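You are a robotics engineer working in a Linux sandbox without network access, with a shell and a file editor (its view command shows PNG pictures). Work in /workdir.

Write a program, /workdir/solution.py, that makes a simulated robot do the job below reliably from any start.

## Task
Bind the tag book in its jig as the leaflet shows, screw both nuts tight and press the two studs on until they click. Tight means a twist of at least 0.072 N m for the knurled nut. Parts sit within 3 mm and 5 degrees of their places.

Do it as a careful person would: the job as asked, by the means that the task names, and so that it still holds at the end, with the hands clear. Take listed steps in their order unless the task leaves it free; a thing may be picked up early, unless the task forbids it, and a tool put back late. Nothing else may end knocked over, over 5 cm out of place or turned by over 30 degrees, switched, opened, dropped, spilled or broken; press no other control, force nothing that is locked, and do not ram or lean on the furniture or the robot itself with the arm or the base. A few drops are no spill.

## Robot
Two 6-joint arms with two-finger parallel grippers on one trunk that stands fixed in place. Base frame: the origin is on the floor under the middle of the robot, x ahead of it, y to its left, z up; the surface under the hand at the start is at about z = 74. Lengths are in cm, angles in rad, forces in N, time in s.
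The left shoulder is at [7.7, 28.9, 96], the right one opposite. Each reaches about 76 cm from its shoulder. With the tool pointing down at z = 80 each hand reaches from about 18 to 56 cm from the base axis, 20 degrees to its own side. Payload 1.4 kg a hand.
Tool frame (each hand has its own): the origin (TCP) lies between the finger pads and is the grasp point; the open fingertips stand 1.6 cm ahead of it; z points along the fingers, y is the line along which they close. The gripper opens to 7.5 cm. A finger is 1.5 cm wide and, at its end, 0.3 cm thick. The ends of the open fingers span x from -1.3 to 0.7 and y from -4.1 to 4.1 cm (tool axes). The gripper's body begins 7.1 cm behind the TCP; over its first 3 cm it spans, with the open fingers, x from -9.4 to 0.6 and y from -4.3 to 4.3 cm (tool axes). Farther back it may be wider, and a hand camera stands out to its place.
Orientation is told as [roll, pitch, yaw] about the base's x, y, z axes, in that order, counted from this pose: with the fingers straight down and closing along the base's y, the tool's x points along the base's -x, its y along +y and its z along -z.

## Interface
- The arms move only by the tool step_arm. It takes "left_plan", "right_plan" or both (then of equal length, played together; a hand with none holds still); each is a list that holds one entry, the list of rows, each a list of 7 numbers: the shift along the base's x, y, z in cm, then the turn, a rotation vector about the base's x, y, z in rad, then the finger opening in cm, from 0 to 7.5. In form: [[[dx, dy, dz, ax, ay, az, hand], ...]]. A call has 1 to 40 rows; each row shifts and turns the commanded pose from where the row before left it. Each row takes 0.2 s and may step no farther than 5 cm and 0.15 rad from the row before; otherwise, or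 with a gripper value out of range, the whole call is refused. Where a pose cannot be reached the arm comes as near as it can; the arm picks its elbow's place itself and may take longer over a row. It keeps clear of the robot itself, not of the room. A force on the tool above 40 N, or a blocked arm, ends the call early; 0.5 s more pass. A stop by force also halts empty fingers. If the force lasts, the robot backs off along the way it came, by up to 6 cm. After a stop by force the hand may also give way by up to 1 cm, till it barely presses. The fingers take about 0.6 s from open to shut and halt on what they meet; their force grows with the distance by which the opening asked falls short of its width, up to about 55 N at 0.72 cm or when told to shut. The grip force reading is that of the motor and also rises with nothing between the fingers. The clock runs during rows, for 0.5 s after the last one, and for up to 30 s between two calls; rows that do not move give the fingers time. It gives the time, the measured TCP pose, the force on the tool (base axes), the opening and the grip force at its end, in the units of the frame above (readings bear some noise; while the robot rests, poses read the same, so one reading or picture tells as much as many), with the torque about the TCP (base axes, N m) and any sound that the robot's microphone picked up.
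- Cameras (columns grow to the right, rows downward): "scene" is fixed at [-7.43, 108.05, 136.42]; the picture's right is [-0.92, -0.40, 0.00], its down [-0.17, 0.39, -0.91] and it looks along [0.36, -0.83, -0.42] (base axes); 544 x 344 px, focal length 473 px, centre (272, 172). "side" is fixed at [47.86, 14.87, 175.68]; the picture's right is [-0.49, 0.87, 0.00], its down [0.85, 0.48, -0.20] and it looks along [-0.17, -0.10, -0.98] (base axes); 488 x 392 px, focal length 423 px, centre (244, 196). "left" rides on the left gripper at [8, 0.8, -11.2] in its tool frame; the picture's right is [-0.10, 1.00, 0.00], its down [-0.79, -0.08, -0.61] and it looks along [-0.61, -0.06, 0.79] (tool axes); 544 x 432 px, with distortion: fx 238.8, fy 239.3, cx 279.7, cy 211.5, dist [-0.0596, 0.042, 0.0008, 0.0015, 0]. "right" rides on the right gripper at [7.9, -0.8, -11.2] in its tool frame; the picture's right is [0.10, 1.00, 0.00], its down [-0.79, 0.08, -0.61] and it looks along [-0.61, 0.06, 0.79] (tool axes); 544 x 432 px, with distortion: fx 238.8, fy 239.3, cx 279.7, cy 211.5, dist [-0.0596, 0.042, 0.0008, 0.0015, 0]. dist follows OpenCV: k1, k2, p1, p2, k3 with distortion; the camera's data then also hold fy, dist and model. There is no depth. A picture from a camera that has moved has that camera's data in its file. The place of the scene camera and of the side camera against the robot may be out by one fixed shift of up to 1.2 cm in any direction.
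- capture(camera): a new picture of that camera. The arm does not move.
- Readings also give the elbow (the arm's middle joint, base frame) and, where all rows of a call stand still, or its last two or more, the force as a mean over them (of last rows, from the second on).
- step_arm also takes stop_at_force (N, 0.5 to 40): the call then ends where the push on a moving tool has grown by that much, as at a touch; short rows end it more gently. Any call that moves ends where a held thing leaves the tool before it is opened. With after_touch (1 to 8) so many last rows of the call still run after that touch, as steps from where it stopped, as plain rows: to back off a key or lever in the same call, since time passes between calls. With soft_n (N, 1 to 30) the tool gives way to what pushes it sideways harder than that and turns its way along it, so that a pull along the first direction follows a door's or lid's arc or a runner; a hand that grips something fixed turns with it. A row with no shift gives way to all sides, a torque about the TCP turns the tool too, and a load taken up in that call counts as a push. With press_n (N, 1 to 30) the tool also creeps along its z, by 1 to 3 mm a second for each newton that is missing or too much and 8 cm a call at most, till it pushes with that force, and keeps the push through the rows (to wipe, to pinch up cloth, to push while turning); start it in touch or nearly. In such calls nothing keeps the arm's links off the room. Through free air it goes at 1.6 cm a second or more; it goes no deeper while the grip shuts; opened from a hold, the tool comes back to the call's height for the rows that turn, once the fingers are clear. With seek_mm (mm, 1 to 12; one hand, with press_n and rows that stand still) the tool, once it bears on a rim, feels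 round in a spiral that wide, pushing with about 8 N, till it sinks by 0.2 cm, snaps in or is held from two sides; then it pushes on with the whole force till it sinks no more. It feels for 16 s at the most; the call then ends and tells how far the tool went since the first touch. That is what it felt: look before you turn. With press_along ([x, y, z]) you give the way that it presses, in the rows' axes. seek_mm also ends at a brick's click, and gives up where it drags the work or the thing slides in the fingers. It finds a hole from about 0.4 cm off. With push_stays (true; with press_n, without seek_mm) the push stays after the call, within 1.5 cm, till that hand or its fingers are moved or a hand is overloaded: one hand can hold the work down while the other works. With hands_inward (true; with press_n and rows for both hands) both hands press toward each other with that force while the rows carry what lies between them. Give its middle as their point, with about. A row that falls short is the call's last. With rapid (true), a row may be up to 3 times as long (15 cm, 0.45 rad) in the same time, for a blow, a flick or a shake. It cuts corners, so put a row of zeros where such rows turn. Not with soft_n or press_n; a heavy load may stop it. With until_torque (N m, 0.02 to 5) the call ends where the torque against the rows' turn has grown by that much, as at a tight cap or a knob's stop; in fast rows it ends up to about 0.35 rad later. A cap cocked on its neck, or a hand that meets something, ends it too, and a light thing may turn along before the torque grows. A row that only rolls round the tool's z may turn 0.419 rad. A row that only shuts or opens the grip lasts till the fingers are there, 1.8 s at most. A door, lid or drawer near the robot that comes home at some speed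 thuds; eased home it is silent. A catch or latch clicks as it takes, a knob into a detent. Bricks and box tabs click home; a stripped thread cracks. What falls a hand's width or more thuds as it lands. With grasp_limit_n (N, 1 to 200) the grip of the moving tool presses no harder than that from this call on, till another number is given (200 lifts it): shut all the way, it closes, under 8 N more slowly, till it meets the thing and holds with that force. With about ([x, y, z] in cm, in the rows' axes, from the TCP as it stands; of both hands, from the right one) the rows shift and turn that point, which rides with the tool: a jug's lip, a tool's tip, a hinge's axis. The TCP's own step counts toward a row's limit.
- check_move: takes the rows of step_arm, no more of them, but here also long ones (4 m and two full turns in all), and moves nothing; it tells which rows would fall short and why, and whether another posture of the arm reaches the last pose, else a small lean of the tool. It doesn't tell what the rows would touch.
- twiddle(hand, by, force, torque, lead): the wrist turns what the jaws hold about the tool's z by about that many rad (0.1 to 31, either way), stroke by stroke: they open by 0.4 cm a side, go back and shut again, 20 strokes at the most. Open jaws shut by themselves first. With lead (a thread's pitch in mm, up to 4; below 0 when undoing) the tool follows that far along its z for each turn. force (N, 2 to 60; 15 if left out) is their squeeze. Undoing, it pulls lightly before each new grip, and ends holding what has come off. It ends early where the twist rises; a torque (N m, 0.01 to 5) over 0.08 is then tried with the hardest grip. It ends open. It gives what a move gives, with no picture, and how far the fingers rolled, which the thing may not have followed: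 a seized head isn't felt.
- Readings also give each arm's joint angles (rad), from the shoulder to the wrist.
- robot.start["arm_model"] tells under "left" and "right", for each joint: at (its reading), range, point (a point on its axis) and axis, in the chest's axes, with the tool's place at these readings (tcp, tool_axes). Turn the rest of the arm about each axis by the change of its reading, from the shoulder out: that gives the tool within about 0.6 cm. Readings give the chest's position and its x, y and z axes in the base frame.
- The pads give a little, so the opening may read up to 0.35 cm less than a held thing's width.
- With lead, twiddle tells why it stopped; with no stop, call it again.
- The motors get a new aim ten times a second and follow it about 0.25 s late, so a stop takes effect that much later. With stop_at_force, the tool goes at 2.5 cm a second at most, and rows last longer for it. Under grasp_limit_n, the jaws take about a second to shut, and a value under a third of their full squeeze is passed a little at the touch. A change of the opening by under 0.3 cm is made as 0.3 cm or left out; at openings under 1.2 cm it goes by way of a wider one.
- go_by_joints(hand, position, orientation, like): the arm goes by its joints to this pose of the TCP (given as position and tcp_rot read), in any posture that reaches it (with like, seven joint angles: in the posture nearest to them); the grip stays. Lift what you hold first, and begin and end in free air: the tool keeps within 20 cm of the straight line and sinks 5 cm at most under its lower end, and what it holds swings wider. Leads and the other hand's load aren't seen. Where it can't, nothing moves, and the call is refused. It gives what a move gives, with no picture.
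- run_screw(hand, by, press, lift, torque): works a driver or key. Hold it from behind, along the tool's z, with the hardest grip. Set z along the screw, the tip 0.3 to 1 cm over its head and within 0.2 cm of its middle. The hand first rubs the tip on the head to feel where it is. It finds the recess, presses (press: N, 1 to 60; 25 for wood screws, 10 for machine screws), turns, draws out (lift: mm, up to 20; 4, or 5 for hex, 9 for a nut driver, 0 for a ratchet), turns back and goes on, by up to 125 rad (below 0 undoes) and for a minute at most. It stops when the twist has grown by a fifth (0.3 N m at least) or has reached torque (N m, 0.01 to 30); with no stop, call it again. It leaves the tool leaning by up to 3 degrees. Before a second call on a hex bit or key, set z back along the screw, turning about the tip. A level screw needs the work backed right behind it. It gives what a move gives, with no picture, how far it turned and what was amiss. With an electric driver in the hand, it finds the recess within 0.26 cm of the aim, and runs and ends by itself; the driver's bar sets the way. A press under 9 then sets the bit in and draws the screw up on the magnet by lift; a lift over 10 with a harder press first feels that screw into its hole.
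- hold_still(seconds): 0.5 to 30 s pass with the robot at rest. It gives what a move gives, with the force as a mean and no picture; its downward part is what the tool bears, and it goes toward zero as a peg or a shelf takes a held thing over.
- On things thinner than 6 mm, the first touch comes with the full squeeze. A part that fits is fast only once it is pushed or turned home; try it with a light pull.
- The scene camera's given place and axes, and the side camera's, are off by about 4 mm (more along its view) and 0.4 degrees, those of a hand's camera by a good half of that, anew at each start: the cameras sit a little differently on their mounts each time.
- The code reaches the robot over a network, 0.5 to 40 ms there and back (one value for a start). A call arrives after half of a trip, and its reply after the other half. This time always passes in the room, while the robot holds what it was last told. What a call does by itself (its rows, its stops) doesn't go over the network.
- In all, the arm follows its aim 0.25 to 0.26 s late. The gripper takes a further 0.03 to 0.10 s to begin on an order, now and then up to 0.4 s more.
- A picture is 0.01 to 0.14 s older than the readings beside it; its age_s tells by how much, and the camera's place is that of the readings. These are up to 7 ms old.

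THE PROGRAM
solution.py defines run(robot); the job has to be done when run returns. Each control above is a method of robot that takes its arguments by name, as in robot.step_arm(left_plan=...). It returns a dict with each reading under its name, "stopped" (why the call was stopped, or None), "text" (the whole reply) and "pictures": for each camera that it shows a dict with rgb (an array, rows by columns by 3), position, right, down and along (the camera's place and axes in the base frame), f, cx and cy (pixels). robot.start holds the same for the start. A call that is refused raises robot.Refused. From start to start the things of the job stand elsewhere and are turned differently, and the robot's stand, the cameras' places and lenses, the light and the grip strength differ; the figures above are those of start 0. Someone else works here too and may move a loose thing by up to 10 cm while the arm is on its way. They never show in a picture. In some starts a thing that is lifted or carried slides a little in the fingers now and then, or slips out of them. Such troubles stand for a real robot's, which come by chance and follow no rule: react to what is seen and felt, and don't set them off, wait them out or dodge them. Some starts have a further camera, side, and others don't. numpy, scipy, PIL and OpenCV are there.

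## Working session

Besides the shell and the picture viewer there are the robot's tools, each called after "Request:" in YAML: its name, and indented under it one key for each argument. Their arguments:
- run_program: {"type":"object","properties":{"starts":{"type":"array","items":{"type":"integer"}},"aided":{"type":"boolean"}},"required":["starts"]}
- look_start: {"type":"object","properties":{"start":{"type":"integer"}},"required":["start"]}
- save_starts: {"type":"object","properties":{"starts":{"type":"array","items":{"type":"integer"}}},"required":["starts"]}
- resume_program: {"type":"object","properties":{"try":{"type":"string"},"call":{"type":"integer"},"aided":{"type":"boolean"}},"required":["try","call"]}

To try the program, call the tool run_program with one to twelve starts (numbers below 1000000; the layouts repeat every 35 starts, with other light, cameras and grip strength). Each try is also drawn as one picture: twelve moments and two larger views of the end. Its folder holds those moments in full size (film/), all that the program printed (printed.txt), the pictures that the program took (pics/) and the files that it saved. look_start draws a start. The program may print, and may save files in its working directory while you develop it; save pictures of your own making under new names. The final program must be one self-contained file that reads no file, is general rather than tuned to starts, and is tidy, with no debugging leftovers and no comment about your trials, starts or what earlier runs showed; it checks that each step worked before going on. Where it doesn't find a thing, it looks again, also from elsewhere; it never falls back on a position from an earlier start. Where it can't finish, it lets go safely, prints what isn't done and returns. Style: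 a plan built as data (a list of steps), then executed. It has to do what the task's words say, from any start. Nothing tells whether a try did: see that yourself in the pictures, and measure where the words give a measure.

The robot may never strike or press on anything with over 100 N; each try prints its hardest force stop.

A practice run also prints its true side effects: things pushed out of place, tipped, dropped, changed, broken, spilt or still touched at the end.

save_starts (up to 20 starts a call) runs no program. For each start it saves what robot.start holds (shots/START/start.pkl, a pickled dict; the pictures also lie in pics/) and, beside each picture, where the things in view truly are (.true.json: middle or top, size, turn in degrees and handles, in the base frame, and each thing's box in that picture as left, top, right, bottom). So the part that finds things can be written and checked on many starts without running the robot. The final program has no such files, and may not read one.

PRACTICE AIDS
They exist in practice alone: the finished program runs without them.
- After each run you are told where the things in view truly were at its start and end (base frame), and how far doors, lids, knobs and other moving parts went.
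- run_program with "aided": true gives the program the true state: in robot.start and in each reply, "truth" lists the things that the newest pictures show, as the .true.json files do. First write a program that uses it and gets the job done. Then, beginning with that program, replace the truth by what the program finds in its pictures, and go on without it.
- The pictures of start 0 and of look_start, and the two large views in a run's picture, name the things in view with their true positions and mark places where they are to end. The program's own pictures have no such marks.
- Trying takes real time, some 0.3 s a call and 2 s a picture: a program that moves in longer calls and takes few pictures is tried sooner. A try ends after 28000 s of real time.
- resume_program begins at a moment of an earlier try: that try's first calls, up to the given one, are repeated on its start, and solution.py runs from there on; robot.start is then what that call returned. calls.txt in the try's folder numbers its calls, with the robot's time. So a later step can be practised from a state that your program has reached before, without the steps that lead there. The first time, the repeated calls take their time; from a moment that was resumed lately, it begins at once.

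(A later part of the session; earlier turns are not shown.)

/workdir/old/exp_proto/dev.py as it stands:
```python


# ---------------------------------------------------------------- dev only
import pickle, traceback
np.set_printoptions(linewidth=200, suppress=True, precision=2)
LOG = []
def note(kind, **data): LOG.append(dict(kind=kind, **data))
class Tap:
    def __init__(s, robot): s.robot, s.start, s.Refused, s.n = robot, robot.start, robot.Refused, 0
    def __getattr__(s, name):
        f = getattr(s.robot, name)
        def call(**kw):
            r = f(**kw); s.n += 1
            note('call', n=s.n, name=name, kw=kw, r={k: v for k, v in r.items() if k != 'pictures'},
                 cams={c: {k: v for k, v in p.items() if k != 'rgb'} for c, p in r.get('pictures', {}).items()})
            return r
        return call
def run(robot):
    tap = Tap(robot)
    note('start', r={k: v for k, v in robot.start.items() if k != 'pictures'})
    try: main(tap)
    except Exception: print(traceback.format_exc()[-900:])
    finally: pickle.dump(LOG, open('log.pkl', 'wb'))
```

```bash
cd /workdir && cat src/50_hand.py
```

```text
# ---------------------------------------------------------------- hands

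TRAVEL = PLATE + 10                     # the tool's least height on its way from place to place
FIRM = 200                              # no limit on the squeeze
SURE, POSSIBLE = 0.7, 0.45              # shares of an outline that a picture must back


class Hand(Arm):
    """An arm with its camera, whose true place on the hand comes from where it sees the fingers."""

    def __init__(self, robot, side):
        super().__init__(robot, side)
        data = robot.start["pictures"][side]
        axes = Rotation.from_matrix(np.transpose([data["right"], data["down"], data["along"]])).as_matrix()
        drawn = inverse(frame(data["position"], axes)) @ self.pose
        self.mount = inverse(Picture(data).fit(Fingers(self.opening), drawn, [0.25] * 3 + [0.004] * 3, 12).pose)
        self.outward = 1 if side == "left" else -1
        self.home = self.jig = None                         # the jig's pose as first and as last seen by this hand
        self.table_tint = None
        self.load = self.held = None                        # the kind in the fingers and its pose in the tool's frame
        self.engaged = False                                # whether that part is on its post or pin

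    def look(self):
        picture = Picture(self.robot.capture(camera=self.side)["pictures"][self.side], self.pose @ self.mount)
        picture.blank_gripper(self.mount, self.opening)
        picture.table_tint = self.table_tint
        return picture

    # ---- getting about

    def rise(self, height=TRAVEL):
        if self.pose[2, 3] < height - 1:
            self.slide(shifted(self.pose, (height - self.pose[2, 3]) * Z), speed=2.5)

    def travel(self, pose, **options):
        """Go up, across and down to a pose."""
        if np.linalg.norm(difference(pose, self.pose) * [1, 1, 0.2, 5, 5, 5]) < 1 and not options:
            return self.slide(pose)
        self.rise()
        self.swing(shifted(pose, max(0, TRAVEL - pose[2, 3]) * Z), **options)
        if pose[2, 3] < TRAVEL:
            self.slide(pose)

    def stand_at(self, position, yaw, tilt):
        """Go to a viewpoint, or to the nearest one in reach."""
        pose = frame(position, attitude(np.radians(yaw), np.radians(tilt)))
        ring = self.points[0] + 35 * unit((pose[:3, 3] - self.points[0]) * [1, 1, 0])
        for share in np.arange(0, 1, 0.05):
            nearer = shifted(pose, share * (ring - pose[:3, 3]) * [1, 1, 0])
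            if self.room(nearer) > 0:
                return self.travel(nearer, grip=OPEN)
        raise Interrupted(f"the {self.side} arm has no viewpoint near {np.round(position)}")

    def park(self):
        position = [28, 42, 95] if self.side == "left" else [30, -32, 95]
        if np.linalg.norm(self.pose[:3, 3] - position) > 4:
            self.travel(frame(position, DOWN))

    def can_work(self, *poses):
        """Whether the tool reaches these poses from above, with camera and body clear of trays, book and leaflet."""
        x, y, z = np.vstack([carry(inverse(self.jig) @ pose, HULL) for pose in poses]).T
        over_book = (np.abs(x) < 4.5) & (y > -13) & (y < 2.5)
        clear = (z > np.where(over_book, POST_TOP + 1, 0.7)) & (x < 12 + 0.3 * z)
        return clear.all() and self.room(*poses, shifted(poses[-1], (TRAVEL - poses[-1][2, 3]) * Z)) > 0

    def facing(self, position):
        """The upright pose at a position that is turned the way the arm reaches there."""
        return upright(position, np.arctan2(*(position - self.points[0])[1::-1]))

    def workable(self, kind, pose, grasp):
        """The pose, or one in which the part looks the same, that the grasp can be used at; else None."""
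        if kind.round:
            twins = [self.facing(pose[:3, 3]) @ upright((0, 0, 0), turn) for turn in np.radians([0, -25, 25, -50, 50])]
        else:
            twins = [pose @ upright((0, 0, 0), turn) for turn in ((0, np.pi) if kind is SPACER_BAR else (0,))]
        return next((twin for twin in twins if self.can_work(twin @ grasp)), None)

    # ---- finding the jig

    def find_jig(self):
        """Find the jig, and the errors of the joint readings from how it looks from three sides."""
        for x, y in ((40, 2), (48, 8), (34, -6), (44, 14)):
            self.stand_at([x, y * self.outward, 102], 0, -10)
            picture = self.look()
            self.table_tint = picture.table_tint = picture.common_tint((28, 64, -48, 48))
            found = [fit for fit in picture.search(BINDING_JIG, (25, 75, -35, 35), PLATE) if fit.backed > SURE]
            if found and self.calibrate(max(found, key=lambda fit: fit.count), picture):
                self.home = self.jig
                return
        raise Interrupted(f"the {self.side} camera does not find the jig")

    def calibrate(self, fit, picture):
        views = [(self.links, inverse(picture.camera) @ fit.pose, fit.information)]
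        self.jig = upright(fit.pose[:3, 3], yaw_of(fit.pose))
        self.adjust(views)
        for yaw, tilt, offset in ((0, -20, [-1, 2, 13]), (-45, -25, [-2, 3, 12]), (-85, -30, [-2, 5, 12])):
            self.stand_at(carry(self.jig, BINDING_JIG.middle) + offset * np.array([1, self.outward, 1]),
                          yaw * self.outward, tilt)
            picture = self.look()
            fit = picture.fit(JIG, self.jig, [2, 2, 2, 0.08, 0.08, 0.08], 24, turns=(-0.04, 0, 0.04))
            if fit.backed > SURE:
                views.append((self.links, inverse(picture.camera) @ fit.pose, fit.information))
                misfit = self.adjust(views)
        return len(views) > 2 and misfit < 2

    def adjust(self, views):
        """Find the joints' offsets and the level jig's pose that best explain the views. Gives the misfit."""
        floor = np.diag([0.05, 0.05, 0.05, 0.003, 0.003, 0.003]) ** 2
        whiten = [np.linalg.cholesky(np.linalg.inv(np.linalg.inv(information + np.eye(6)) + floor)).T
                  for _, _, information in views]

        def misfit(values):
            jig = upright(values[6:9], values[9])
            seen = [weights @ twist_of(inverse(self.forward(links + values[:6]) @ self.mount @ pose) @ jig)
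                    for weights, (links, pose, _) in zip(whiten, views)]
            return np.r_[np.ravel(seen), values[:6] / [0.006, 0.01, 0.01, 0.04, 0.04, 0.04], (values[8] - PLATE) / 0.2]

        best = least_squares(misfit, np.r_[self.offsets, self.jig[:3, 3], yaw_of(self.jig)], loss="soft_l1", f_scale=2)
        self.offsets, self.jig = best.x[:6], upright(best.x[6:9], best.x[9])
        return np.sqrt(np.mean(best.fun ** 2))

    # ---- taking and leaving parts

    def approach(self, kind, pose, grasp, others):
        """Hover over a part and look at it closely. Gives its pose, or that of one like it near by, or None."""
        self.travel(shifted(pose @ grasp, 3 * Z), grip=min(OPEN, kind.width + 1.9))
        picture = self.look()
        fit = picture.fit_loose(kind, pose, 16, others)
        if fit.backed < SURE:
            x, y = carry(pose, kind.middle)[:2]
            fit = max([fit] + picture.search(kind, (x - 16, x + 16, y - 16, y + 16), pose[2, 3], others),
                      key=lambda fit: fit.backed)
        if fit.backed < (POSSIBLE if kind.round else SURE):
            return None
        if kind.round:
            return upright(fit.pose[:3, 3], yaw_of(pose))
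        return fit.pose if lean_of(fit.pose) > 0.08 else upright(fit.pose[:3, 3], yaw_of(fit.pose))

    def touch_down(self, expected):
        """Lower the open fingers till their tips meet what a part stands on. Gives its height."""
        for depth in (0.5, 1.0, 1.5):
            self.hoist(self.pose[2, 3] - fingertip(self.pose) + expected - depth)
            if fingertip(self.pose) > expected - depth + 0.3:
                break
        floor = fingertip(self.pose)
        self.relax()
        return floor

    def straddle(self, kind, pose, grasp, stands):
        """Bring the open fingers down round a part. Gives its pose, put right by the height of what it stands on."""
        above = shifted(pose @ grasp, 0.7 * Z)
        self.slide(above)
        self.settle(above, 0.15, 0.3, 4)
        self.take_aim(pose @ grasp, 0.07, 4)
        if not (kind.round and stands):
            self.hoist((pose @ grasp)[2, 3])
            return pose
        floor, sight = self.touch_down(pose[2, 3]), pose[:3, 3] - (above @ self.mount)[:3, 3]
        pose = shifted(pose, sight * (floor - pose[2, 3]) / sight[2])
        self.settle(pose @ grasp, 0.1, 0.07, 5)
        return pose

    def take_hold(self, kind, pose, grasp, others, stands=True):
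        spread = [0.3, 0.3, 0.02, 0.002, 0.002, 0.002] if kind.round else [0.3, 0.3, 0.3, 0.01, 0.01, 0.03]
        for _ in range(3):
            pose = self.straddle(kind, pose, grasp, stands)
            fit = self.look().fit(kind.shape, pose, spread, 8, others)
            if fit.backed < POSSIBLE:
                raise Interrupted(f"the {kind.name} is not between the fingers")
            pose, miss = fit.pose, difference(self.pose, fit.pose @ grasp)
            if np.linalg.norm(miss[:2]) < 0.28 and -0.25 < miss[2] < (0.32 if kind.height == SHEET else 0.2):
                break
        self.load, self.held = kind, inverse(self.pose) @ pose
        self.held[1, 3] = 0
        self.send([], grip=0, still=5, grasp_limit_n=FIRM)
        self.check_grip()

    def pick(self, kind, pose, grasp, others):
        self.take_hold(kind, pose, grasp, others)
        self.rise()
        self.check_load(self.look())

    def grips(self):
        return self.grip == 0 and abs(self.opening - self.load.width + 0.1) < 0.4

    def check_grip(self):
        if not self.grips():
            raise Interrupted(f"the {self.load.name} is not held as it should be")

    def check_load(self, picture):
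        """See where the part sits in the fingers now."""
        self.check_grip()
        kind, expected = self.load, self.pose @ self.held
        if kind.round:
            tries = [([0.15, 0.15, 0.02, 0.002, 0.002, 0.002], 3), ([0.5, 0.5, 0.3, 0.1, 0.1, 0.002], 12)]
        else:
            tries = [([0.15, 0.15, 0.15, 0.04, 0.02, 0.02], 5), ([0.2, 0.6, 0.6, 0.2, 0.03, 0.03], 16)]
        fit = Fit(expected)
        for spread, reach in tries:
            if fit.backed < SURE:
                again = picture.fit(kind.shape, expected, spread, reach)
                fit = again if again.backed > 1.15 * fit.backed else fit
        if fit.backed < POSSIBLE:
            raise Interrupted(f"the {kind.name} has shifted in the fingers")
        self.held = inverse(self.pose) @ fit.pose

    def let_go(self):
        """Open the fingers where they are, and draw them up."""
        self.relax()
        self.send([], grip=min(OPEN, (self.load.width if self.load else self.opening) + 1.4), still=4)
        self.load, self.engaged = None, False
        self.rise()

    def put(self, pose):
        """Lay the part down at a pose."""
        goal = pose @ inverse(self.held)
        goal = shifted(goal, max(0, pose[2, 3] - fingertip(goal)) * Z)
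        self.travel(shifted(goal, Z))
        self.slide(shifted(goal, -0.2 * Z), speed=0.4, free=False)
        self.let_go()

    # ---- fitting a part over a post or pin

    def peck(self, goal, depth, rubs, first=0):
        """Lower the tool through a pose, rubbing if it is held up there. Tells whether it got this much deeper."""
        self.take_aim(goal)
        self.hoist(goal[2, 3] - depth - 0.25)
        for count in range(rubs):
            if self.pose[2, 3] < goal[2, 3] - depth:
                break
            self.rub(shifted(goal, -depth * Z), np.pi / 4 + 1.18 * (first + count), 1.5 + 0.1 * count, 1 + 0.08 * count)
        return self.pose[2, 3] < goal[2, 3] - depth

    def correct_height(self, excess):
        """A round part has touched this much too soon: it sits that much lower along the camera's line of sight."""
        part = self.pose @ self.held
        sight = part[:3, 3] - (self.pose @ self.mount)[:3, 3]
        self.held = inverse(self.pose) @ shifted(part, -np.clip(excess + 0.05, -0.15, 0.15) * sight / sight[2])

    def turn(self, pose, centre, angle, push=0.0, **options):
        """Turn the tool from a pose about the upright line through a centre, bearing down. Gives the new pose."""
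        count = int(abs(angle) / 0.09) + 2
        poses = [frame(centre) @ upright((0, 0, 0), share * angle) @ frame(-centre) @ pose
                 for share in (1 - np.cos(np.linspace(0, np.pi, count + 1)[1:])) / 2]
        path = [self.angles]
        for passed in poses:
            path.append(self.reach(passed, path[-1]))
        self.follow(path[1:], free=False, push=push, **options)
        return poses[-1]
```

```bash
cd /workdir && cat src/60_job.py exp/dev.py
```

```text
# ---------------------------------------------------------------- the job

CLOSED = BACK + 4 * BAR + 3 * SHEET     # the height of the front cover's underside
STEADY = [0.5, 0.5, 0.5, 0.02, 0.02, 0.02]      # how far the book may be from where it was last seen
NUT_SQUEEZE = 33                        # N; the pads slip round the nut once it is well tight


def some(options):
    if not options:
        raise Interrupted("no posture of the arm reaches there")
    return options


def table_spots(kind):
    """Poses for a part on the free table before the jig."""
    return [upright([-12, -6.5, TABLE - PLATE], turn) @ frame(-kind.middle)
            for turn in np.radians([0] if kind.round else [0, -12, 12, -25, 25])]


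def search_offsets():
    """Where to try a fit, counted from where the pictures put it."""
    rings = [(radius * np.cos(angle), radius * np.sin(angle), 0)
             for radius, count in ((0.11, 4), (0.2, 6)) for angle in np.pi / 2 + 2 * np.pi * np.arange(count) / count]
    return [np.array(offset, float) for offset in [(0, 0, 0)] * 3 + rings]


class Sighting:
    """A part that was seen lying at a pose, counted from where the jig first stood."""

    def __init__(self, kind, pose, backed):
        self.kind, self.pose, self.backed = kind, pose, backed

    def covers(self, other):
        middle = carry(inverse(self.pose) @ other.pose, other.kind.middle)[:2]
        return cv2.pointPolygonTest(self.kind.outline.astype(np.float32), middle.tolist(), True) > -0.6

    def overlaps(self, other):
        return self.covers(other) or other.covers(self)


class Job:
    """The left hand builds the book. The right one passes it the parts that it cannot reach, by way of the table."""

    def __init__(self, robot):
        self.worker, self.helper = Hand(robot, "left"), Hand(robot, "right")
        self.loose = []                 # sightings of the parts that lie about
        self.bound = []                 # (kind, pose in the jig's frame) of the parts in the book
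        self.surveys, self.troubled = 0, False

    def use(self, hand):
        (self.helper if hand is self.worker else self.worker).park()
        return hand

    def book(self, hand):
        """The shapes of the book so far, with their poses."""
        return [(kind.shape, hand.jig @ pose) for kind, pose in self.bound]

    def get_ready(self):
        for hand in (self.helper, self.worker):
            self.use(hand).find_jig()
            self.survey(hand, [(-12, 26), (-2, 26)])

    # ---- finding parts

    def survey(self, hand, viewpoints):
        """Note the loose parts seen from viewpoints that are counted from the jig, toward the hand's own side."""
        x, y = carry(hand.home, BINDING_JIG.middle)[:2]
        for ahead, aside in viewpoints:
            self.use(hand).stand_at([x + ahead, y + aside * hand.outward, 96], 0, -10)
            picture, across = hand.look(), hand.pose[1, 3]
            for kind in PARTS:
                level = PLATE if kind.height == SHEET else TRAY
                for fit in picture.search(kind, (x - 24, x + 12, across - 28, across + 28), level):
                    self.remember(hand, kind, fit.pose, fit.backed)

    def remember(self, hand, kind, pose, backed=2.0):
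        """Note a part, unless one that was seen better, or one in the book, explains the sight."""
        in_book = any(other is kind and np.linalg.norm((hand.jig @ seat - pose)[:2, 3]) < 2.5
                      for other, seat in self.bound)
        new = Sighting(kind, inverse(hand.home) @ pose, backed)
        rivals = [seen for seen in self.loose if seen.overlaps(new)]
        if backed > POSSIBLE and not in_book and all(backed > rival.backed for rival in rivals):
            self.loose = [seen for seen in self.loose if seen not in rivals] + [new]

    def whereabouts(self, kind):
        """Take the best sighting of a kind from the notes; looks round again if there is none."""
        for _ in range(3):
            sightings = [seen for seen in self.loose if seen.kind is kind]
            if sightings:
                best = max(sightings, key=lambda seen: seen.backed)
                self.loose.remove(best)
                return best.pose
            self.loose, self.surveys = [], self.surveys + 1
            shift = 3 * (self.surveys % 3 - 1)
            self.survey(self.helper, [(shift - 12, 26), (shift - 2, 20)])
            self.survey(self.worker, [(shift - 12, 0), (shift - 2, 0), (shift - 2, 22), (shift - 12, 28)])
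        raise Interrupted(f"no {kind.name} is to be seen")

    # ---- fetching parts

    def plan_fetch(self, kind, place, grasps):
        """The hand, the part's pose and the grasp to take it with, and where to lay it down if it must be."""
        near = carry(place, kind.middle)[1] > -15
        for grasp in grasps if near else ():
            pose = self.worker.workable(kind, self.worker.home @ place, grasp)
            if pose is not None:
                return self.worker, pose, grasp, None
        spots = [spot for spot in table_spots(kind)
                 if any(self.worker.workable(kind, self.worker.home @ spot, grasp) is not None for grasp in grasps)]
        for hand in (self.worker, self.helper) if near else (self.helper, self.worker):
            for grasp in carrying_grasps(kind):
                pose = hand.workable(kind, hand.home @ place, grasp)
                for spot in spots if pose is not None else ():
                    laid = hand.workable(kind, hand.home @ spot, grasp)
                    if laid is not None:
                        return hand, pose, grasp, laid
        raise Interrupted(f"the {kind.name} lies out of reach")

    def fetch(self, kind, grasps):
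        """Get a part of this kind into the worker's fingers, in one of these grasps."""
        for _ in range(8):
            hand, pose, grasp, spot = self.plan_fetch(kind, self.whereabouts(kind), grasps)
            found = self.use(hand).approach(kind, pose, grasp, self.book(hand))
            if found is None:
                continue
            if np.linalg.norm(difference(found, pose) * [1, 1, 1, 8, 8, 8]) > 2.5:
                self.remember(hand, kind, found)
                continue
            hand.pick(kind, found, grasp, self.book(hand))
            if spot is None:
                return
            hand.put(spot)
            self.remember(hand, kind, spot)
        raise Interrupted(f"the {kind.name} could not be picked up")

    # ---- work at the book

    def line_up(self, base, pose, others):
        """Look at the part in the fingers and at a shape under it. Gives that shape's pose."""
        hand = self.worker
        picture = hand.look()
        hand.check_load(picture)
        fit = picture.fit(base, pose, STEADY, 8, others + [(hand.load.shape, hand.pose @ hand.held)])
        if fit.backed < POSSIBLE:
            raise Interrupted("the book is not where it was")
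        return fit.pose

    def set_on(self, base, pose, others, place, rubs):
        """Fit the held part over what stands up from a shape; place is its pose there as it first touches.
        Gives the shape's pose as last seen."""
        hand = self.worker
        hand.travel(shifted(pose @ place @ inverse(hand.held), 0.5 * Z))
        for count, offset in enumerate(search_offsets()):
            for last in (False, False, True):
                pose = self.line_up(base, pose, others)
                goal = pose @ frame(offset) @ place @ inverse(hand.held)
                miss = difference(shifted(goal, 0.5 * Z), hand.pose)
                if last or np.linalg.norm(miss * [1, 1, 0.7, 0, 0, 4]) < 0.45:
                    break
                hand.slide(shifted(goal, 0.5 * Z))
            if hand.peck(goal, 0.25, rubs, count * rubs):
                return pose
            if hand.load.round:
                hand.correct_height(hand.pose[2, 3] - goal[2, 3])
            hand.hoist(goal[2, 3] + 0.6)
        raise Interrupted(f"the {hand.load.name} does not go on")

    def inspect(self, kind, seat, grasp, highest):
        """Look for a part at its seat in the book, or held up above it. Gives how far above, or None."""
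        hand = self.use(self.worker)
        view = hand.jig @ seat @ grasp
        view = shifted(view, (TRAVEL - view[2, 3]) * Z)
        if np.linalg.norm(difference(view, hand.pose)[:3]) > 1.5:
            hand.travel(view, grip=min(OPEN, kind.width + 1.9))
        picture = hand.look()
        jig = picture.fit(JIG, hand.jig, STEADY, 8, self.book(hand) + [(kind.shape, hand.jig @ seat)])
        if jig.backed < POSSIBLE:
            raise Interrupted("the jig is not where it was")
        hand.jig, best = jig.pose, Fit(seat)
        spread = [0.1, 0.1, 0.4, 0.002, 0.002, 0.002] if kind.round else [0.1, 0.1, 0.4, 0.06, 0.03, 0.03]
        for height in np.arange(seat[2, 3], highest + 0.1, 0.3):
            fit = picture.fit(kind.shape, hand.jig @ shifted(seat, (height - seat[2, 3]) * Z), spread, 2)
            if fit.backed > best.backed + 0.03 and picture.resembles(kind, fit.pose) > 0.2:
                best = fit
        astray = (inverse(hand.jig @ seat) @ best.pose)[:3, 3]
        note("confirm", name=kind.name, astray=twist_of(inverse(hand.jig @ seat) @ best.pose), backed=(jig.backed, best.backed))
        return astray[2] if best.backed > (POSSIBLE if kind.round else 0.6) and np.hypot(*astray[:2]) < 0.35 else None

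    def confirm(self, kind, seat, grasp):
        """Count a part to the book if it is seen at its seat."""
        height = self.inspect(kind, seat, grasp, seat[2, 3] + 0.6)
        if height is None or height > 0.33:
            raise Interrupted(f"the {kind.name} does not sit where it should")
        self.bound.append((kind, seat))

    def regrasp(self, kind, pose, grasp):
        """Take hold of a part that is on its post or pin already."""
        hand = self.worker
        hand.travel(shifted(pose @ grasp, 2 * Z), grip=min(OPEN, kind.width + 1.4))
        hand.take_hold(kind, pose, grasp, (), stands=False)
        hand.engaged = True

    # ---- pages and bars

    def threading_grasps(self, kind, seat):
        hand = self.worker
        return [grasp for grasp in fitting_grasps(kind)
                if hand.can_work(hand.jig @ seat @ grasp, hand.jig @ frame((POST_TOP + 1) * Z) @ grasp)]

    def thread(self, kind):
        """Thread a page or bar onto the posts and lay it on the stack."""
        hand, seat = self.worker, frame((BACK + sum(other.height for other, _ in self.bound)) * Z)
        grasps = some(self.threading_grasps(kind, seat))
        height = self.inspect(kind, seat, grasps[0], POST_TOP) if self.troubled else None
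        if height is None:
            self.fetch(kind, grasps)
        elif height > 0.33:
            self.regrasp(kind, hand.jig @ shifted(seat, height * Z), grasps[0])
        if hand.load:
            self.lower(seat)
        self.confirm(kind, seat, grasps[0] if height is not None else inverse(hand.held))

    def lower(self, seat):
        """Work the held page or bar over the posts' ends and their shoulders, down to its seat."""
        hand, shoulder = self.worker, frame((POST_TOP - THREAD) * Z)
        for _ in range(3):
            if not hand.engaged:
                hand.jig = self.set_on(JIG, hand.jig, self.book(hand), frame(POST_TOP * Z), 4)
            goal = hand.jig @ shoulder @ inverse(hand.held)
            hand.engaged = hand.pose[2, 3] < goal[2, 3] - 0.3 or hand.peck(goal, 0.25, 12)
            if hand.engaged:
                break
            hand.hoist(goal[2, 3] + THREAD + 0.6)
        else:
            raise Interrupted(f"the {hand.load.name} sticks on the posts")
        goal = shifted(hand.jig @ seat @ inverse(hand.held), 0.3 * Z)
        if goal[2, 3] < hand.pose[2, 3]:
            hand.slide(goal, speed=0.6, free=False)
        hand.let_go()

    # ---- nuts

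    def trimmings(self):
        """The shapes on the front cover, with their poses."""
        return [(kind.shape, self.worker.jig @ pose) for kind, pose in self.bound if kind.round]

    def sweep(self, position, grasp):
        """The least and greatest yaw of a nut at this position between which a grasp can turn it."""
        hand = self.worker
        middle, ends = yaw_of(hand.facing(position)), []
        for way in (-1, 1):
            turns = middle + way * np.radians(np.arange(0, 91, 10))
            fits = [hand.can_work(upright(position, turn) @ grasp) for turn in turns] + [False]
            ends.append(turns[max(fits.index(False) - 1, 0)])
        return ends

    def screwing_grasps(self, position):
        spans = [(np.ptp(self.sweep(position, grasp)), grasp) for grasp in fitting_grasps(KNURLED_NUT)]
        return [grasp for span, grasp in sorted(spans, key=lambda span: -min(span[0], 2.0)) if span > 0.8]

    def screw(self, x):
        """Set a nut on the post at x and screw it down tight."""
        hand, seat = self.worker, frame([x, 0, CLOSED + SHEET])
        position = (hand.jig @ seat)[:3, 3]
        grasps = some(self.screwing_grasps(position))
        seat = inverse(hand.jig) @ hand.facing(position)
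        height = self.inspect(KNURLED_NUT, seat, grasps[0], POST_TOP) if self.troubled else None
        if height is None:
            self.fetch(KNURLED_NUT, grasps)
            least, greatest = self.sweep(position, inverse(hand.held))
            cover = hand.jig @ frame(CLOSED * Z)
            place = upright([x, 0, POST_TOP - CLOSED], (least + 3 * greatest) / 4 - yaw_of(cover))
            position = carry(self.set_on(COVER, cover, self.trimmings(), place, 0), [x, 0, SHEET])
            hand.engaged = True
        else:
            self.regrasp(KNURLED_NUT, hand.jig @ shifted(seat, height * Z), grasps[0])
            position = (hand.pose @ hand.held)[:3, 3] - height * Z
        self.tighten(position)
        hand.let_go()
        self.confirm(KNURLED_NUT, seat, inverse(hand.held))

    def tighten(self, centre):
        """Turn the nut down stroke by stroke. Each begins with a short, firm turn that tells the nut's twist."""
        hand, grasp = self.worker, inverse(self.worker.held)
        least, greatest = self.sweep(centre, grasp)
        nut, twists, turned = hand.pose @ hand.held, [], 0.0
        yaw = yaw_of(nut)
        hand.turn(upright(centre + (nut[2, 3] - centre[2] - 0.1) * Z, yaw) @ grasp, centre, least - yaw, push=2,
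                  grasp_limit_n=NUT_SQUEEZE)
        for stroke in range(60):
            hand.relax()
            hand.send([], grip=2.7, still=3)
            tool = hand.turn(upright(centre + 0.15 * Z, least) @ grasp, centre, greatest - least)
            hand.settle(tool, 0.1, 0.12, 3)
            hand.send([], grip=0, still=4, grasp_limit_n=FIRM)
            hand.check_grip()
            tool = hand.turn(tool, centre, -0.14, push=1.5, still=2)
            twists.append(hand.reply["left_ft_torque"][2])
            note("probe", twist=twists[-1], turned=turned, lag=hand.aim - hand.joints, truth=peek(hand))
            if turned > 8.5 * 2 * np.pi or (len(twists) > 6 and min(twists[-3:]) > np.median(twists) + 0.09):
                return
            hand.turn(tool, centre, least + 0.14 - greatest, push=1.5, grasp_limit_n=NUT_SQUEEZE)
            turned += greatest - least

    # ---- studs

    def pressing_grasps(self, kind, seat):
        hand = self.worker
        return [grasp for grasp in fitting_grasps(kind) if hand.workable(kind, hand.jig @ seat, grasp) is not None]

    def press(self, kind, y):
        """Set a stud on the pin at y and press it till it clicks."""
        hand, seat = self.worker, frame([0, y, CLOSED + SHEET])
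        grasps = some(self.pressing_grasps(kind, seat))
        seat = inverse(hand.jig) @ hand.workable(kind, hand.jig @ seat, grasps[0])
        height = self.inspect(kind, seat, grasps[0], CLOSED + PIN_TOP) if self.troubled else None
        if height is None:
            self.fetch(kind, grasps)
            cover = hand.jig @ frame(CLOSED * Z)
            yaw = yaw_of(hand.workable(kind, hand.jig @ seat, inverse(hand.held))) - yaw_of(cover)
            cover = self.set_on(COVER, cover, self.trimmings(), upright([0, y, PIN_TOP], yaw), 0)
            goal, hand.engaged = cover @ upright([0, y, SHEET], yaw) @ inverse(hand.held), True
        else:
            self.regrasp(kind, hand.jig @ shifted(seat, height * Z), grasps[0])
            goal = shifted(hand.pose, -height * Z)
        for push in (4, 8, 12, 16, 20, 24, 28, 32):
            aim = hand.bearing(goal, push)
            hand.send([(hand.aim + aim) / 2, aim], still=3)
            if hand.reply.get("heard"):
                break
        note("press", push=push, heard=hand.reply.get("heard"))
        hand.let_go()
        self.confirm(kind, seat, inverse(hand.held))

    # ---- trouble

    def recover(self):
        """Empty both hands safely: a part that is on its post stays there, any other is laid on the table."""
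        for hand in (self.worker, self.helper):
            hand.relax()
            hand.send([], still=3)
            if hand.load and hand.grips() and not hand.engaged:
                hand.rise()
                spots = (hand.workable(hand.load, hand.home @ spot, inverse(hand.held)) for spot in table_spots(hand.load))
                spot, kind = some([spot for spot in spots if spot is not None])[0], hand.load
                hand.put(spot)
                self.remember(hand, kind, spot)
            else:
                if hand.load and not hand.engaged:
                    self.loose = []
                hand.let_go()

    def attempt(self, text, action, arguments):
        """Do a step, clearing up and trying again after trouble. Tells whether it was done."""
        self.troubled = False
        for _ in range(5):
            try:
                if self.troubled:
                    self.recover()
                action(self, *arguments)
                return True
            except (Interrupted, self.worker.robot.Refused) as trouble:
                print(f"While trying to {text}: {trouble}")
                note("trouble", text=str(trouble))
                self.troubled = True
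        return False


PLAN = [
    ("find the jig and the parts", Job.get_ready),
    ("thread the first spacer bar", Job.thread, SPACER_BAR),
    ("thread the pink page", Job.thread, PINK_PAGE),
    ("thread the second spacer bar", Job.thread, SPACER_BAR),
    ("thread the cream page", Job.thread, CREAM_PAGE),
    ("thread the third spacer bar", Job.thread, SPACER_BAR),
    ("thread the gold page", Job.thread, GOLD_PAGE),
    ("thread the fourth spacer bar", Job.thread, SPACER_BAR),
    ("thread the front cover", Job.thread, FRONT_COVER),
    ("screw the far nut tight", Job.screw, POST_X),
    ("screw the near nut tight", Job.screw, -POST_X),
    ("press on the rose stud", Job.press, ROSE_STUD, MIDDLE_PIN),
    ("press on the jewel stud", Job.press, JEWEL_STUD, TIP_PIN),
]


# ---------------------------------------------------------------- dev only
import pickle, traceback, io, glob, time
np.set_printoptions(linewidth=200, suppress=True, precision=2)
LOG = []; TAP = [None]
def note(kind_, **data): LOG.append(dict(kind=kind_, n=TAP[0].n, wall=time.time(), cpu=time.process_time(), **data))
def named(x): return next((k for k, v in globals().items() if v is x and k.isupper()), None)
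class Tap:
    def __init__(s, robot): s.robot, s.start, s.Refused, s.n = robot, robot.start, robot.Refused, 0; TAP[0] = s
    def __getattr__(s, name):
        f = getattr(s.robot, name)
        def call(**kw):
            r = f(**kw); s.n += 1
            note('call', name=name, kw=kw, r={k: v for k, v in r.items() if k not in ('pictures', 'text')},
                 cams={c: {k: v for k, v in p.items() if k != 'rgb'} for c, p in r.get('pictures', {}).items()})
            return r
        return call
def peek(hand):
    if 'truth' not in hand.robot.start: return None
    return [(t['name'], t['centre'], t['yaw']) for t in hand.robot.capture(camera=hand.side).get('truth', []) if t['name'] == 'back cover' or (t['name'] == 'knurled nut' and t['centre'][2] > 78)]
_look, _fit, _loose, _peck, _adjust = Hand.look, Picture.fit, Picture.fit_loose, Hand.peck, Hand.adjust
def look(self):
    P = _look(self); P.n, P.mount, P.opening = self.robot.n, self.mount, self.opening
    note('look', side=self.side, camera=P.camera, mount=self.mount, opening=self.opening, tint=self.table_tint, by=traceback.extract_stack()[-2].name); return P
def fit(self, shape, expected, spread, reach, others=(), turns=(0,)):
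    f = _fit(self, shape, expected, spread, reach, others, turns)
    if hasattr(self, 'n'):
        b = inverse(self.camera)
        note('fit', shape=named(shape), pose=b @ f.pose, guess=b @ expected, backed=f.backed, count=f.count, others=[(named(s), b @ p) for s, p in others], mount=self.mount, opening=self.opening, camera=self.camera, by=[fr.name for fr in traceback.extract_stack()[-5:-1] if fr.name[0] != '<' and fr.name != 'loose'][-2:]); LOG[-1]['n'] = self.n
    return f
def loose(self, kind, *a):
    f = _loose(self, kind, *a); LOG[-1].update(what=kind.name, alike=f.alike); return f
def peck(self, goal, depth, rubs, first=0):
    n = self.robot.n; ok = _peck(self, goal, depth, rubs, first)
    note('peck', what=self.load.name, ok=ok, calls=self.robot.n - n, miss=difference(self.pose, goal), rubs=sum(e['kind'] == 'rub' and e['n'] > n for e in LOG[-80:]), most=rubs); return ok
_rub = Arm.rub
def rub(self, *a): z = self.pose[2, 3]; _rub(self, *a); note('rub', z=z, goal=a[0][2, 3])
def adjust(self, views): r = _adjust(self, views); note('adjust', side=self.side, misfit=r, offsets=self.offsets, jig=self.jig); return r
Hand.look, Picture.fit, Picture.fit_loose, Hand.peck, Hand.adjust, Arm.rub = look, fit, loose, peck, adjust, rub
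def freeze(job):
    class P(pickle.Pickler):
        def persistent_id(s, o): return 'robot' if o is TAP[0] else named(o) if isinstance(o, Kind) else None
        def reducer_override(s, o):
            if isinstance(o, (Job, Hand, Fit, Sighting)): return (dict, ([('cls', type(o).__name__)] + [(k, v) for k, v in o.__dict__.items() if k != 'reply'],))
            return NotImplemented
    b = io.BytesIO(); P(b).dump(job); return b.getvalue()
def thaw(blob):
    class U(pickle.Unpickler):
        def persistent_load(s, i): return TAP[0] if i == 'robot' else globals()[i]
    def build(o):
        if isinstance(o, dict) and 'cls' in o:
            x = object.__new__(globals()[o['cls']]); x.__dict__.update({k: build(v) for k, v in o.items() if k != 'cls'}); return x
        return type(o)(map(build, o)) if isinstance(o, (list, tuple)) else o
    return build(U(io.BytesIO(blob)).load())
RESUME = None; UNTIL = 99
def main(robot):
    first = 0
    if RESUME:
        first = RESUME[1]; job = thaw([e for e in pickle.load(open(glob.glob('/workdir/runs/%s*/log.pkl' % RESUME[0])[0], 'rb')) if e['kind'] == 'step' and e['index'] == first][0]['state'])
    else: job = Job(robot)
    for k, (text, action, *args) in list(enumerate(PLAN))[first:UNTIL]:
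        note('step', index=k, text=text, state=freeze(job))
        if not job.attempt(text, action, args): break
    note('step', index=k + 1, text='end', state=freeze(job)); print('done', robot.n)
def run(robot):
    tap = Tap(robot); t = time.time()
    note('start', r={k: v for k, v in robot.start.items() if k != 'pictures'})
    try: main(tap)
    except Exception: note('error', text=traceback.format_exc()); print([e['text'] for e in LOG if e['kind'] == 'step'][-1:], tap.n, traceback.format_exc()[-300:])
    finally: print('%d s' % (time.time() - t)); pickle.dump(LOG, open('log.pkl', 'wb'))
```

```bash
cd /workdir/tools && for f in sm.py ev.py sf.py lib.py tr.py col2.py; do echo "=== $f"; cat $f; done; ls; ls ../runs | tail -12; nproc; free -g
```

```text
=== sm.py
from lib import *
# sm.py NNN [starts]: summary of a batch
for d in sorted(glob.glob('/workdir/runs/%s_start*'%sys.argv[1])):
    r=d.split('start')[-1]
    if len(sys.argv)>2 and r not in sys.argv[2:]: continue
    L=log(sys.argv[1]+':'+r); out=[]
    for e in L:
        k=e['kind']
        if k=='step': out.append('|%d@%d'%(e['index'],e['n']))
        elif k=='peck': out.append(('s' if e['most']>6 else '')+('' if e['ok'] else '!')+str(e['rubs']))
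        elif k=='confirm': out.append('z%.1f/%.2f'%(e['astray'][2]*10,e['backed'][1]) if e['backed'][1] else 'none')
        elif k=='trouble': out.append('T%d'%e['n'])
        elif k=='press': out.append('P%d%s'%(e['push'],e['heard']))
        elif k=='error': out.append('ERROR')
    c=[e for e in L if e['kind']=='call']
    print(r,' '.join(out),'| pics',sum(e['name']=='capture' for e in c),'wall %d cpu %d capwall %d'%(L[-1]['wall']-L[0]['wall'],L[-1]['cpu']-L[0]['cpu'],sum(b['wall']-a['wall'] for a,b in zip(L,L[1:]) if b.get('name')=='capture')),'t0',round(L[0]['wall']%1e4))
=== ev.py
from lib import *
# ev.py run [from to] : events of a run
L=log(sys.argv[1]); a,b=(map(int,sys.argv[2:4]) if len(sys.argv)>3 else (0,1e9)); kinds=sys.argv[4].split(',') if len(sys.argv)>4 else None
np.set_printoptions(precision=1)
U=np.array([10,10,10,1e3,1e3,1e3])
for e in L:
    k=e['kind']
    if not a<=e['n']<=b or (kinds and k not in kinds): continue
    if k=='step': print('==',e['n'],e['text'])
    elif k=='fit' and ('search' not in e['by'] or (kinds and 'search' in kinds and e['backed']>.45)): print(' ',e['n'],e['by'][-1][:10],e.get('what',e['shape']),'%.2f/%d'%(e['backed'],e['count']),'%.2f'%e['alike'] if 'alike' in e else '',(e['camera']@e['pose'])[:3,3].round(2).tolist(),(twist_of(inverse(e['guess'])@e['pose'])*U).round().astype(int).tolist())
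    elif k=='peck': print(' ',e['n'],'PECK',e['what'],e['ok'],'calls',e['calls'],'rubs',e['rubs'],(e['miss']*U).round(1))
    elif k=='confirm': print(' ',e['n'],'CONFIRM',e['name'],(e['astray']*U).round(1),np.round(e['backed'],2).tolist())
    elif k=='adjust': print(' ',e['n'],'adjust',e['side'],'%.2f'%e['misfit'],(e['offsets']*1e3).round(),e['jig'][:3,3].round(2).tolist())
    elif k=='probe': print(' ',e['n'],'probe %.2f turns %.2f'%(e['twist'],e['turned']/6.283),(e['lag']*1e3).round(),[(t[1][2],t[2]) for t in e['truth'] or []])
    elif k=='call' and (e['r'].get('stopped') or e['r'].get('heard')): print(' ',e['n'],'STOP',e['r'].get('stopped'),e['r'].get('heard'))
    elif k in('press','error','trouble'): print(' ',e['n'],k,{a:str(b)[-200:] for a,b in e.items() if a not in('kind','n')})
=== sf.py
from lib import *
# sf.py run shape|- scale half cols idx...
L=log(sys.argv[1]); pics=pictures(sys.argv[1],L); F=[e for e in L if e['kind']=='fit' and sys.argv[2] in ('-',e['shape'])]
print(len(F)); grid([showfit(pics,F[int(i)],float(sys.argv[3]),int(sys.argv[4])) for i in sys.argv[6:]],int(sys.argv[5]),'../v/a.png')
=== lib.py
import glob,pickle,json,sys
for f in sorted(glob.glob('/workdir/src/[0-8]*.py')): exec(compile(open(f).read(),f,'exec'))
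np.set_printoptions(linewidth=200,suppress=True,precision=3)
def start(s): return pickle.load(open(f'/workdir/shots/{s}/start.pkl','rb'))
def truth(s):
    T={}
    for f in glob.glob(f'/workdir/shots/{s}/pics/*.true.json'):
        for t in json.load(open(f))['things']: T[(t['name'],tuple(t['centre']))]=t
    return list(T.values())
def campose(p): return frame(p['position'],Rotation.from_matrix(np.array([p['right'],p['down'],p['along']]).T).as_matrix())
def toolpose(r,h): return frame(r[h+'_position'],Rotation.from_euler('xyz',r[h+'_tcp_rot']).as_matrix()@DOWN)
def overlay(pic,items,box=None,s=4):
    box=box or (0,0,pic.width,pic.height)
    im=pic.rgb.copy(); im[pic.blind>0]+=[25,0,0]
    im=cv2.resize(np.clip(im,0,255).astype(np.uint8)[box[1]:box[3],box[0]:box[2],::-1],None,fx=s,fy=s,interpolation=cv2.INTER_CUBIC)
    for k,it in enumerate(items):
        uv=it if isinstance(it,np.ndarray) else pic.outline(*it)[1]
        for u in uv: cv2.circle(im,tuple(np.round((u-box[:2]+0.5)*s-0.5).astype(int).tolist()),1,[(0,255,0),(255,0,255),(255,255,0),(0,0,255)][k%4],-1)
    return im
def grid(ims,cols,out):
    H=max(i.shape[0] for i in ims);W=max(i.shape[1] for i in ims)
    ims=[cv2.copyMakeBorder(i,0,H-i.shape[0],0,W-i.shape[1],0) for i in ims]
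    while len(ims)%cols: ims.append(ims[0]*0)
    cv2.imwrite(out,np.vstack([np.hstack(ims[i:i+cols]) for i in range(0,len(ims),cols)]))
class Fake:
    def __init__(s,st): s.start=st
def folder(run): return glob.glob('/workdir/runs/%s/'%(run.replace(':','_start') if ':' in run else run+'*'))[0]
def log(run): return pickle.load(open(folder(run)+'log.pkl','rb'))
def pictures(run,L=None):
    """call number -> Picture"""
    L=L or log(run); d=folder(run); out={}
    caps=[e for e in L if e['kind']=='call' and e['name']=='capture']
    fs=sorted(f for f in glob.glob(d+'pics/*.png') if not f.split('/')[-1].startswith('000'))
    fs.sort(key=lambda f:int(f.split('/')[-1].split('_')[0]))
    fs=fs[len(fs)-len(caps):]
    return {e['n']:(f,e['cams'][e['kw']['camera']]) for e,f in zip(caps,fs)}
def load(pic,mount=None,opening=None):
    P=Picture(dict(pic[1],rgb=cv2.imread(pic[0])[:,:,::-1].copy()))
    if mount is not None: P.blank_gripper(mount,opening)
    return P
def showfit(pics,e,s=4,half=90):
    P=load(pics[e['n']],e['mount'],e['opening']); it=(globals()[e['shape']],e['pose'],[(globals()[a],b) for a,b in e['others']])
    uv=P.outline(*it)[1]; c=((uv.min(0)+uv.max(0))/2).astype(int) if len(uv) else np.array([272,216]); c=np.clip(c,half,[P.width-half,P.height-half])
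    im=overlay(P,[it],(c[0]-half,c[1]-half,c[0]+half,c[1]+half),s)[::-1,::-1].copy()
    cv2.putText(im,'%d %s %.2f'%(e['n'],e['shape'],e['backed']),(3,16),0,0.55,(0,0,255),2); return im
=== tr.py
from lib import *
# tr.py run side from to : per-call trace of the read pose
L=log(sys.argv[1]); h=sys.argv[2]; last=None
for e in L:
    if e['kind']=='call' and e['name']!='capture' and int(sys.argv[3])<=e['n']<=int(sys.argv[4]):
        r=e['r']; p=np.array(r[h+'_position']); q=np.array(r[h+'_joint angles'])[MOVING]
        rows=np.array(e['kw'].get(h+'_plan',[[[0]*7]])[0])
        print(e['n'],e['name'][:4],len(rows),'cmd',(rows[:,:3].sum(0)*10).round(1),'d',None if last is None else ((p-last[0])*10).round(1),None if last is None else ((q-last[1])*1e3).round(0),'F',r[h+'_ft_force'],'T',r[h+'_ft_torque'],r[h+'_opening'],r['stopped'] or '',r.get('sound','')); last=p,q
=== col2.py
from lib import *
out={}
for r in sys.argv[1:]:
    L=log(r); pics=pictures(r,L); looks={e['n']:e for e in L if e['kind']=='look'}; cache={}
    for e in L:
        if e['kind']=='fit' and 'what' in e and e['backed']>.85 and e['count']>(20 if 'stud' in e['what'] else 44) and looks[e['n']]['tint'] is not None:
            K=[k for k in PARTS+[BINDING_JIG] if k.name==e['what']][0]
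            if e['n'] not in cache: cache={e['n']:load(pics[e['n']],e['mount'],e['opening'])}
            P=cache[e['n']]; t,ok=P.tints_at(carry(e['pose'],K.face)[None])
            if ok.mean()>.4: out.setdefault((K.name,r,looks[e['n']]['side'][0]),[]).append(np.r_[np.median(t[ok],0)-looks[e['n']]['tint'],e['alike'],e['pose'][2,3]])
np.set_printoptions(precision=2)
for k in sorted(out):
    v=np.array(out[k])
    if k[0][:3] in 'spa nut ros jew': print(k,len(v),v.min(0),v.max(0))
for name in sorted({k[0] for k in out}):
    v=np.vstack([out[k] for k in out if k[0]==name]); print(name,len(v),*np.percentile(v,[2,50,98],axis=0))
a1.py
a2.py
a3.py
a4.py
b1.py
b2.py
b3.py
b4.py
bundle.py
c1.py
col.py
col2.py
e1.pkl
e1.py
e2.py
ev.py
f1.py
f2.py
f3.pkl
f3.py
g0.py
g1.pkl
g1.py
g2.pkl
g2.py
j1.py
k1.py
k2.py
kin.py
lib.py
ls.py
mont.py
r2.py
r3.py
r4.py
r5.py
reach.py
s1.py
sf.py
short.py
sm.py
tr.py
020_start0
021_start0
022_start0
022_start3
023_start0
023_start16
023_start18
023_start19
023_start2
023_start3
023_start32
023_start6
2
               total        used        free      shared  buff/cache   available
Mem:               3           0           3           0           0           3
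Swap:              0           0           0
```

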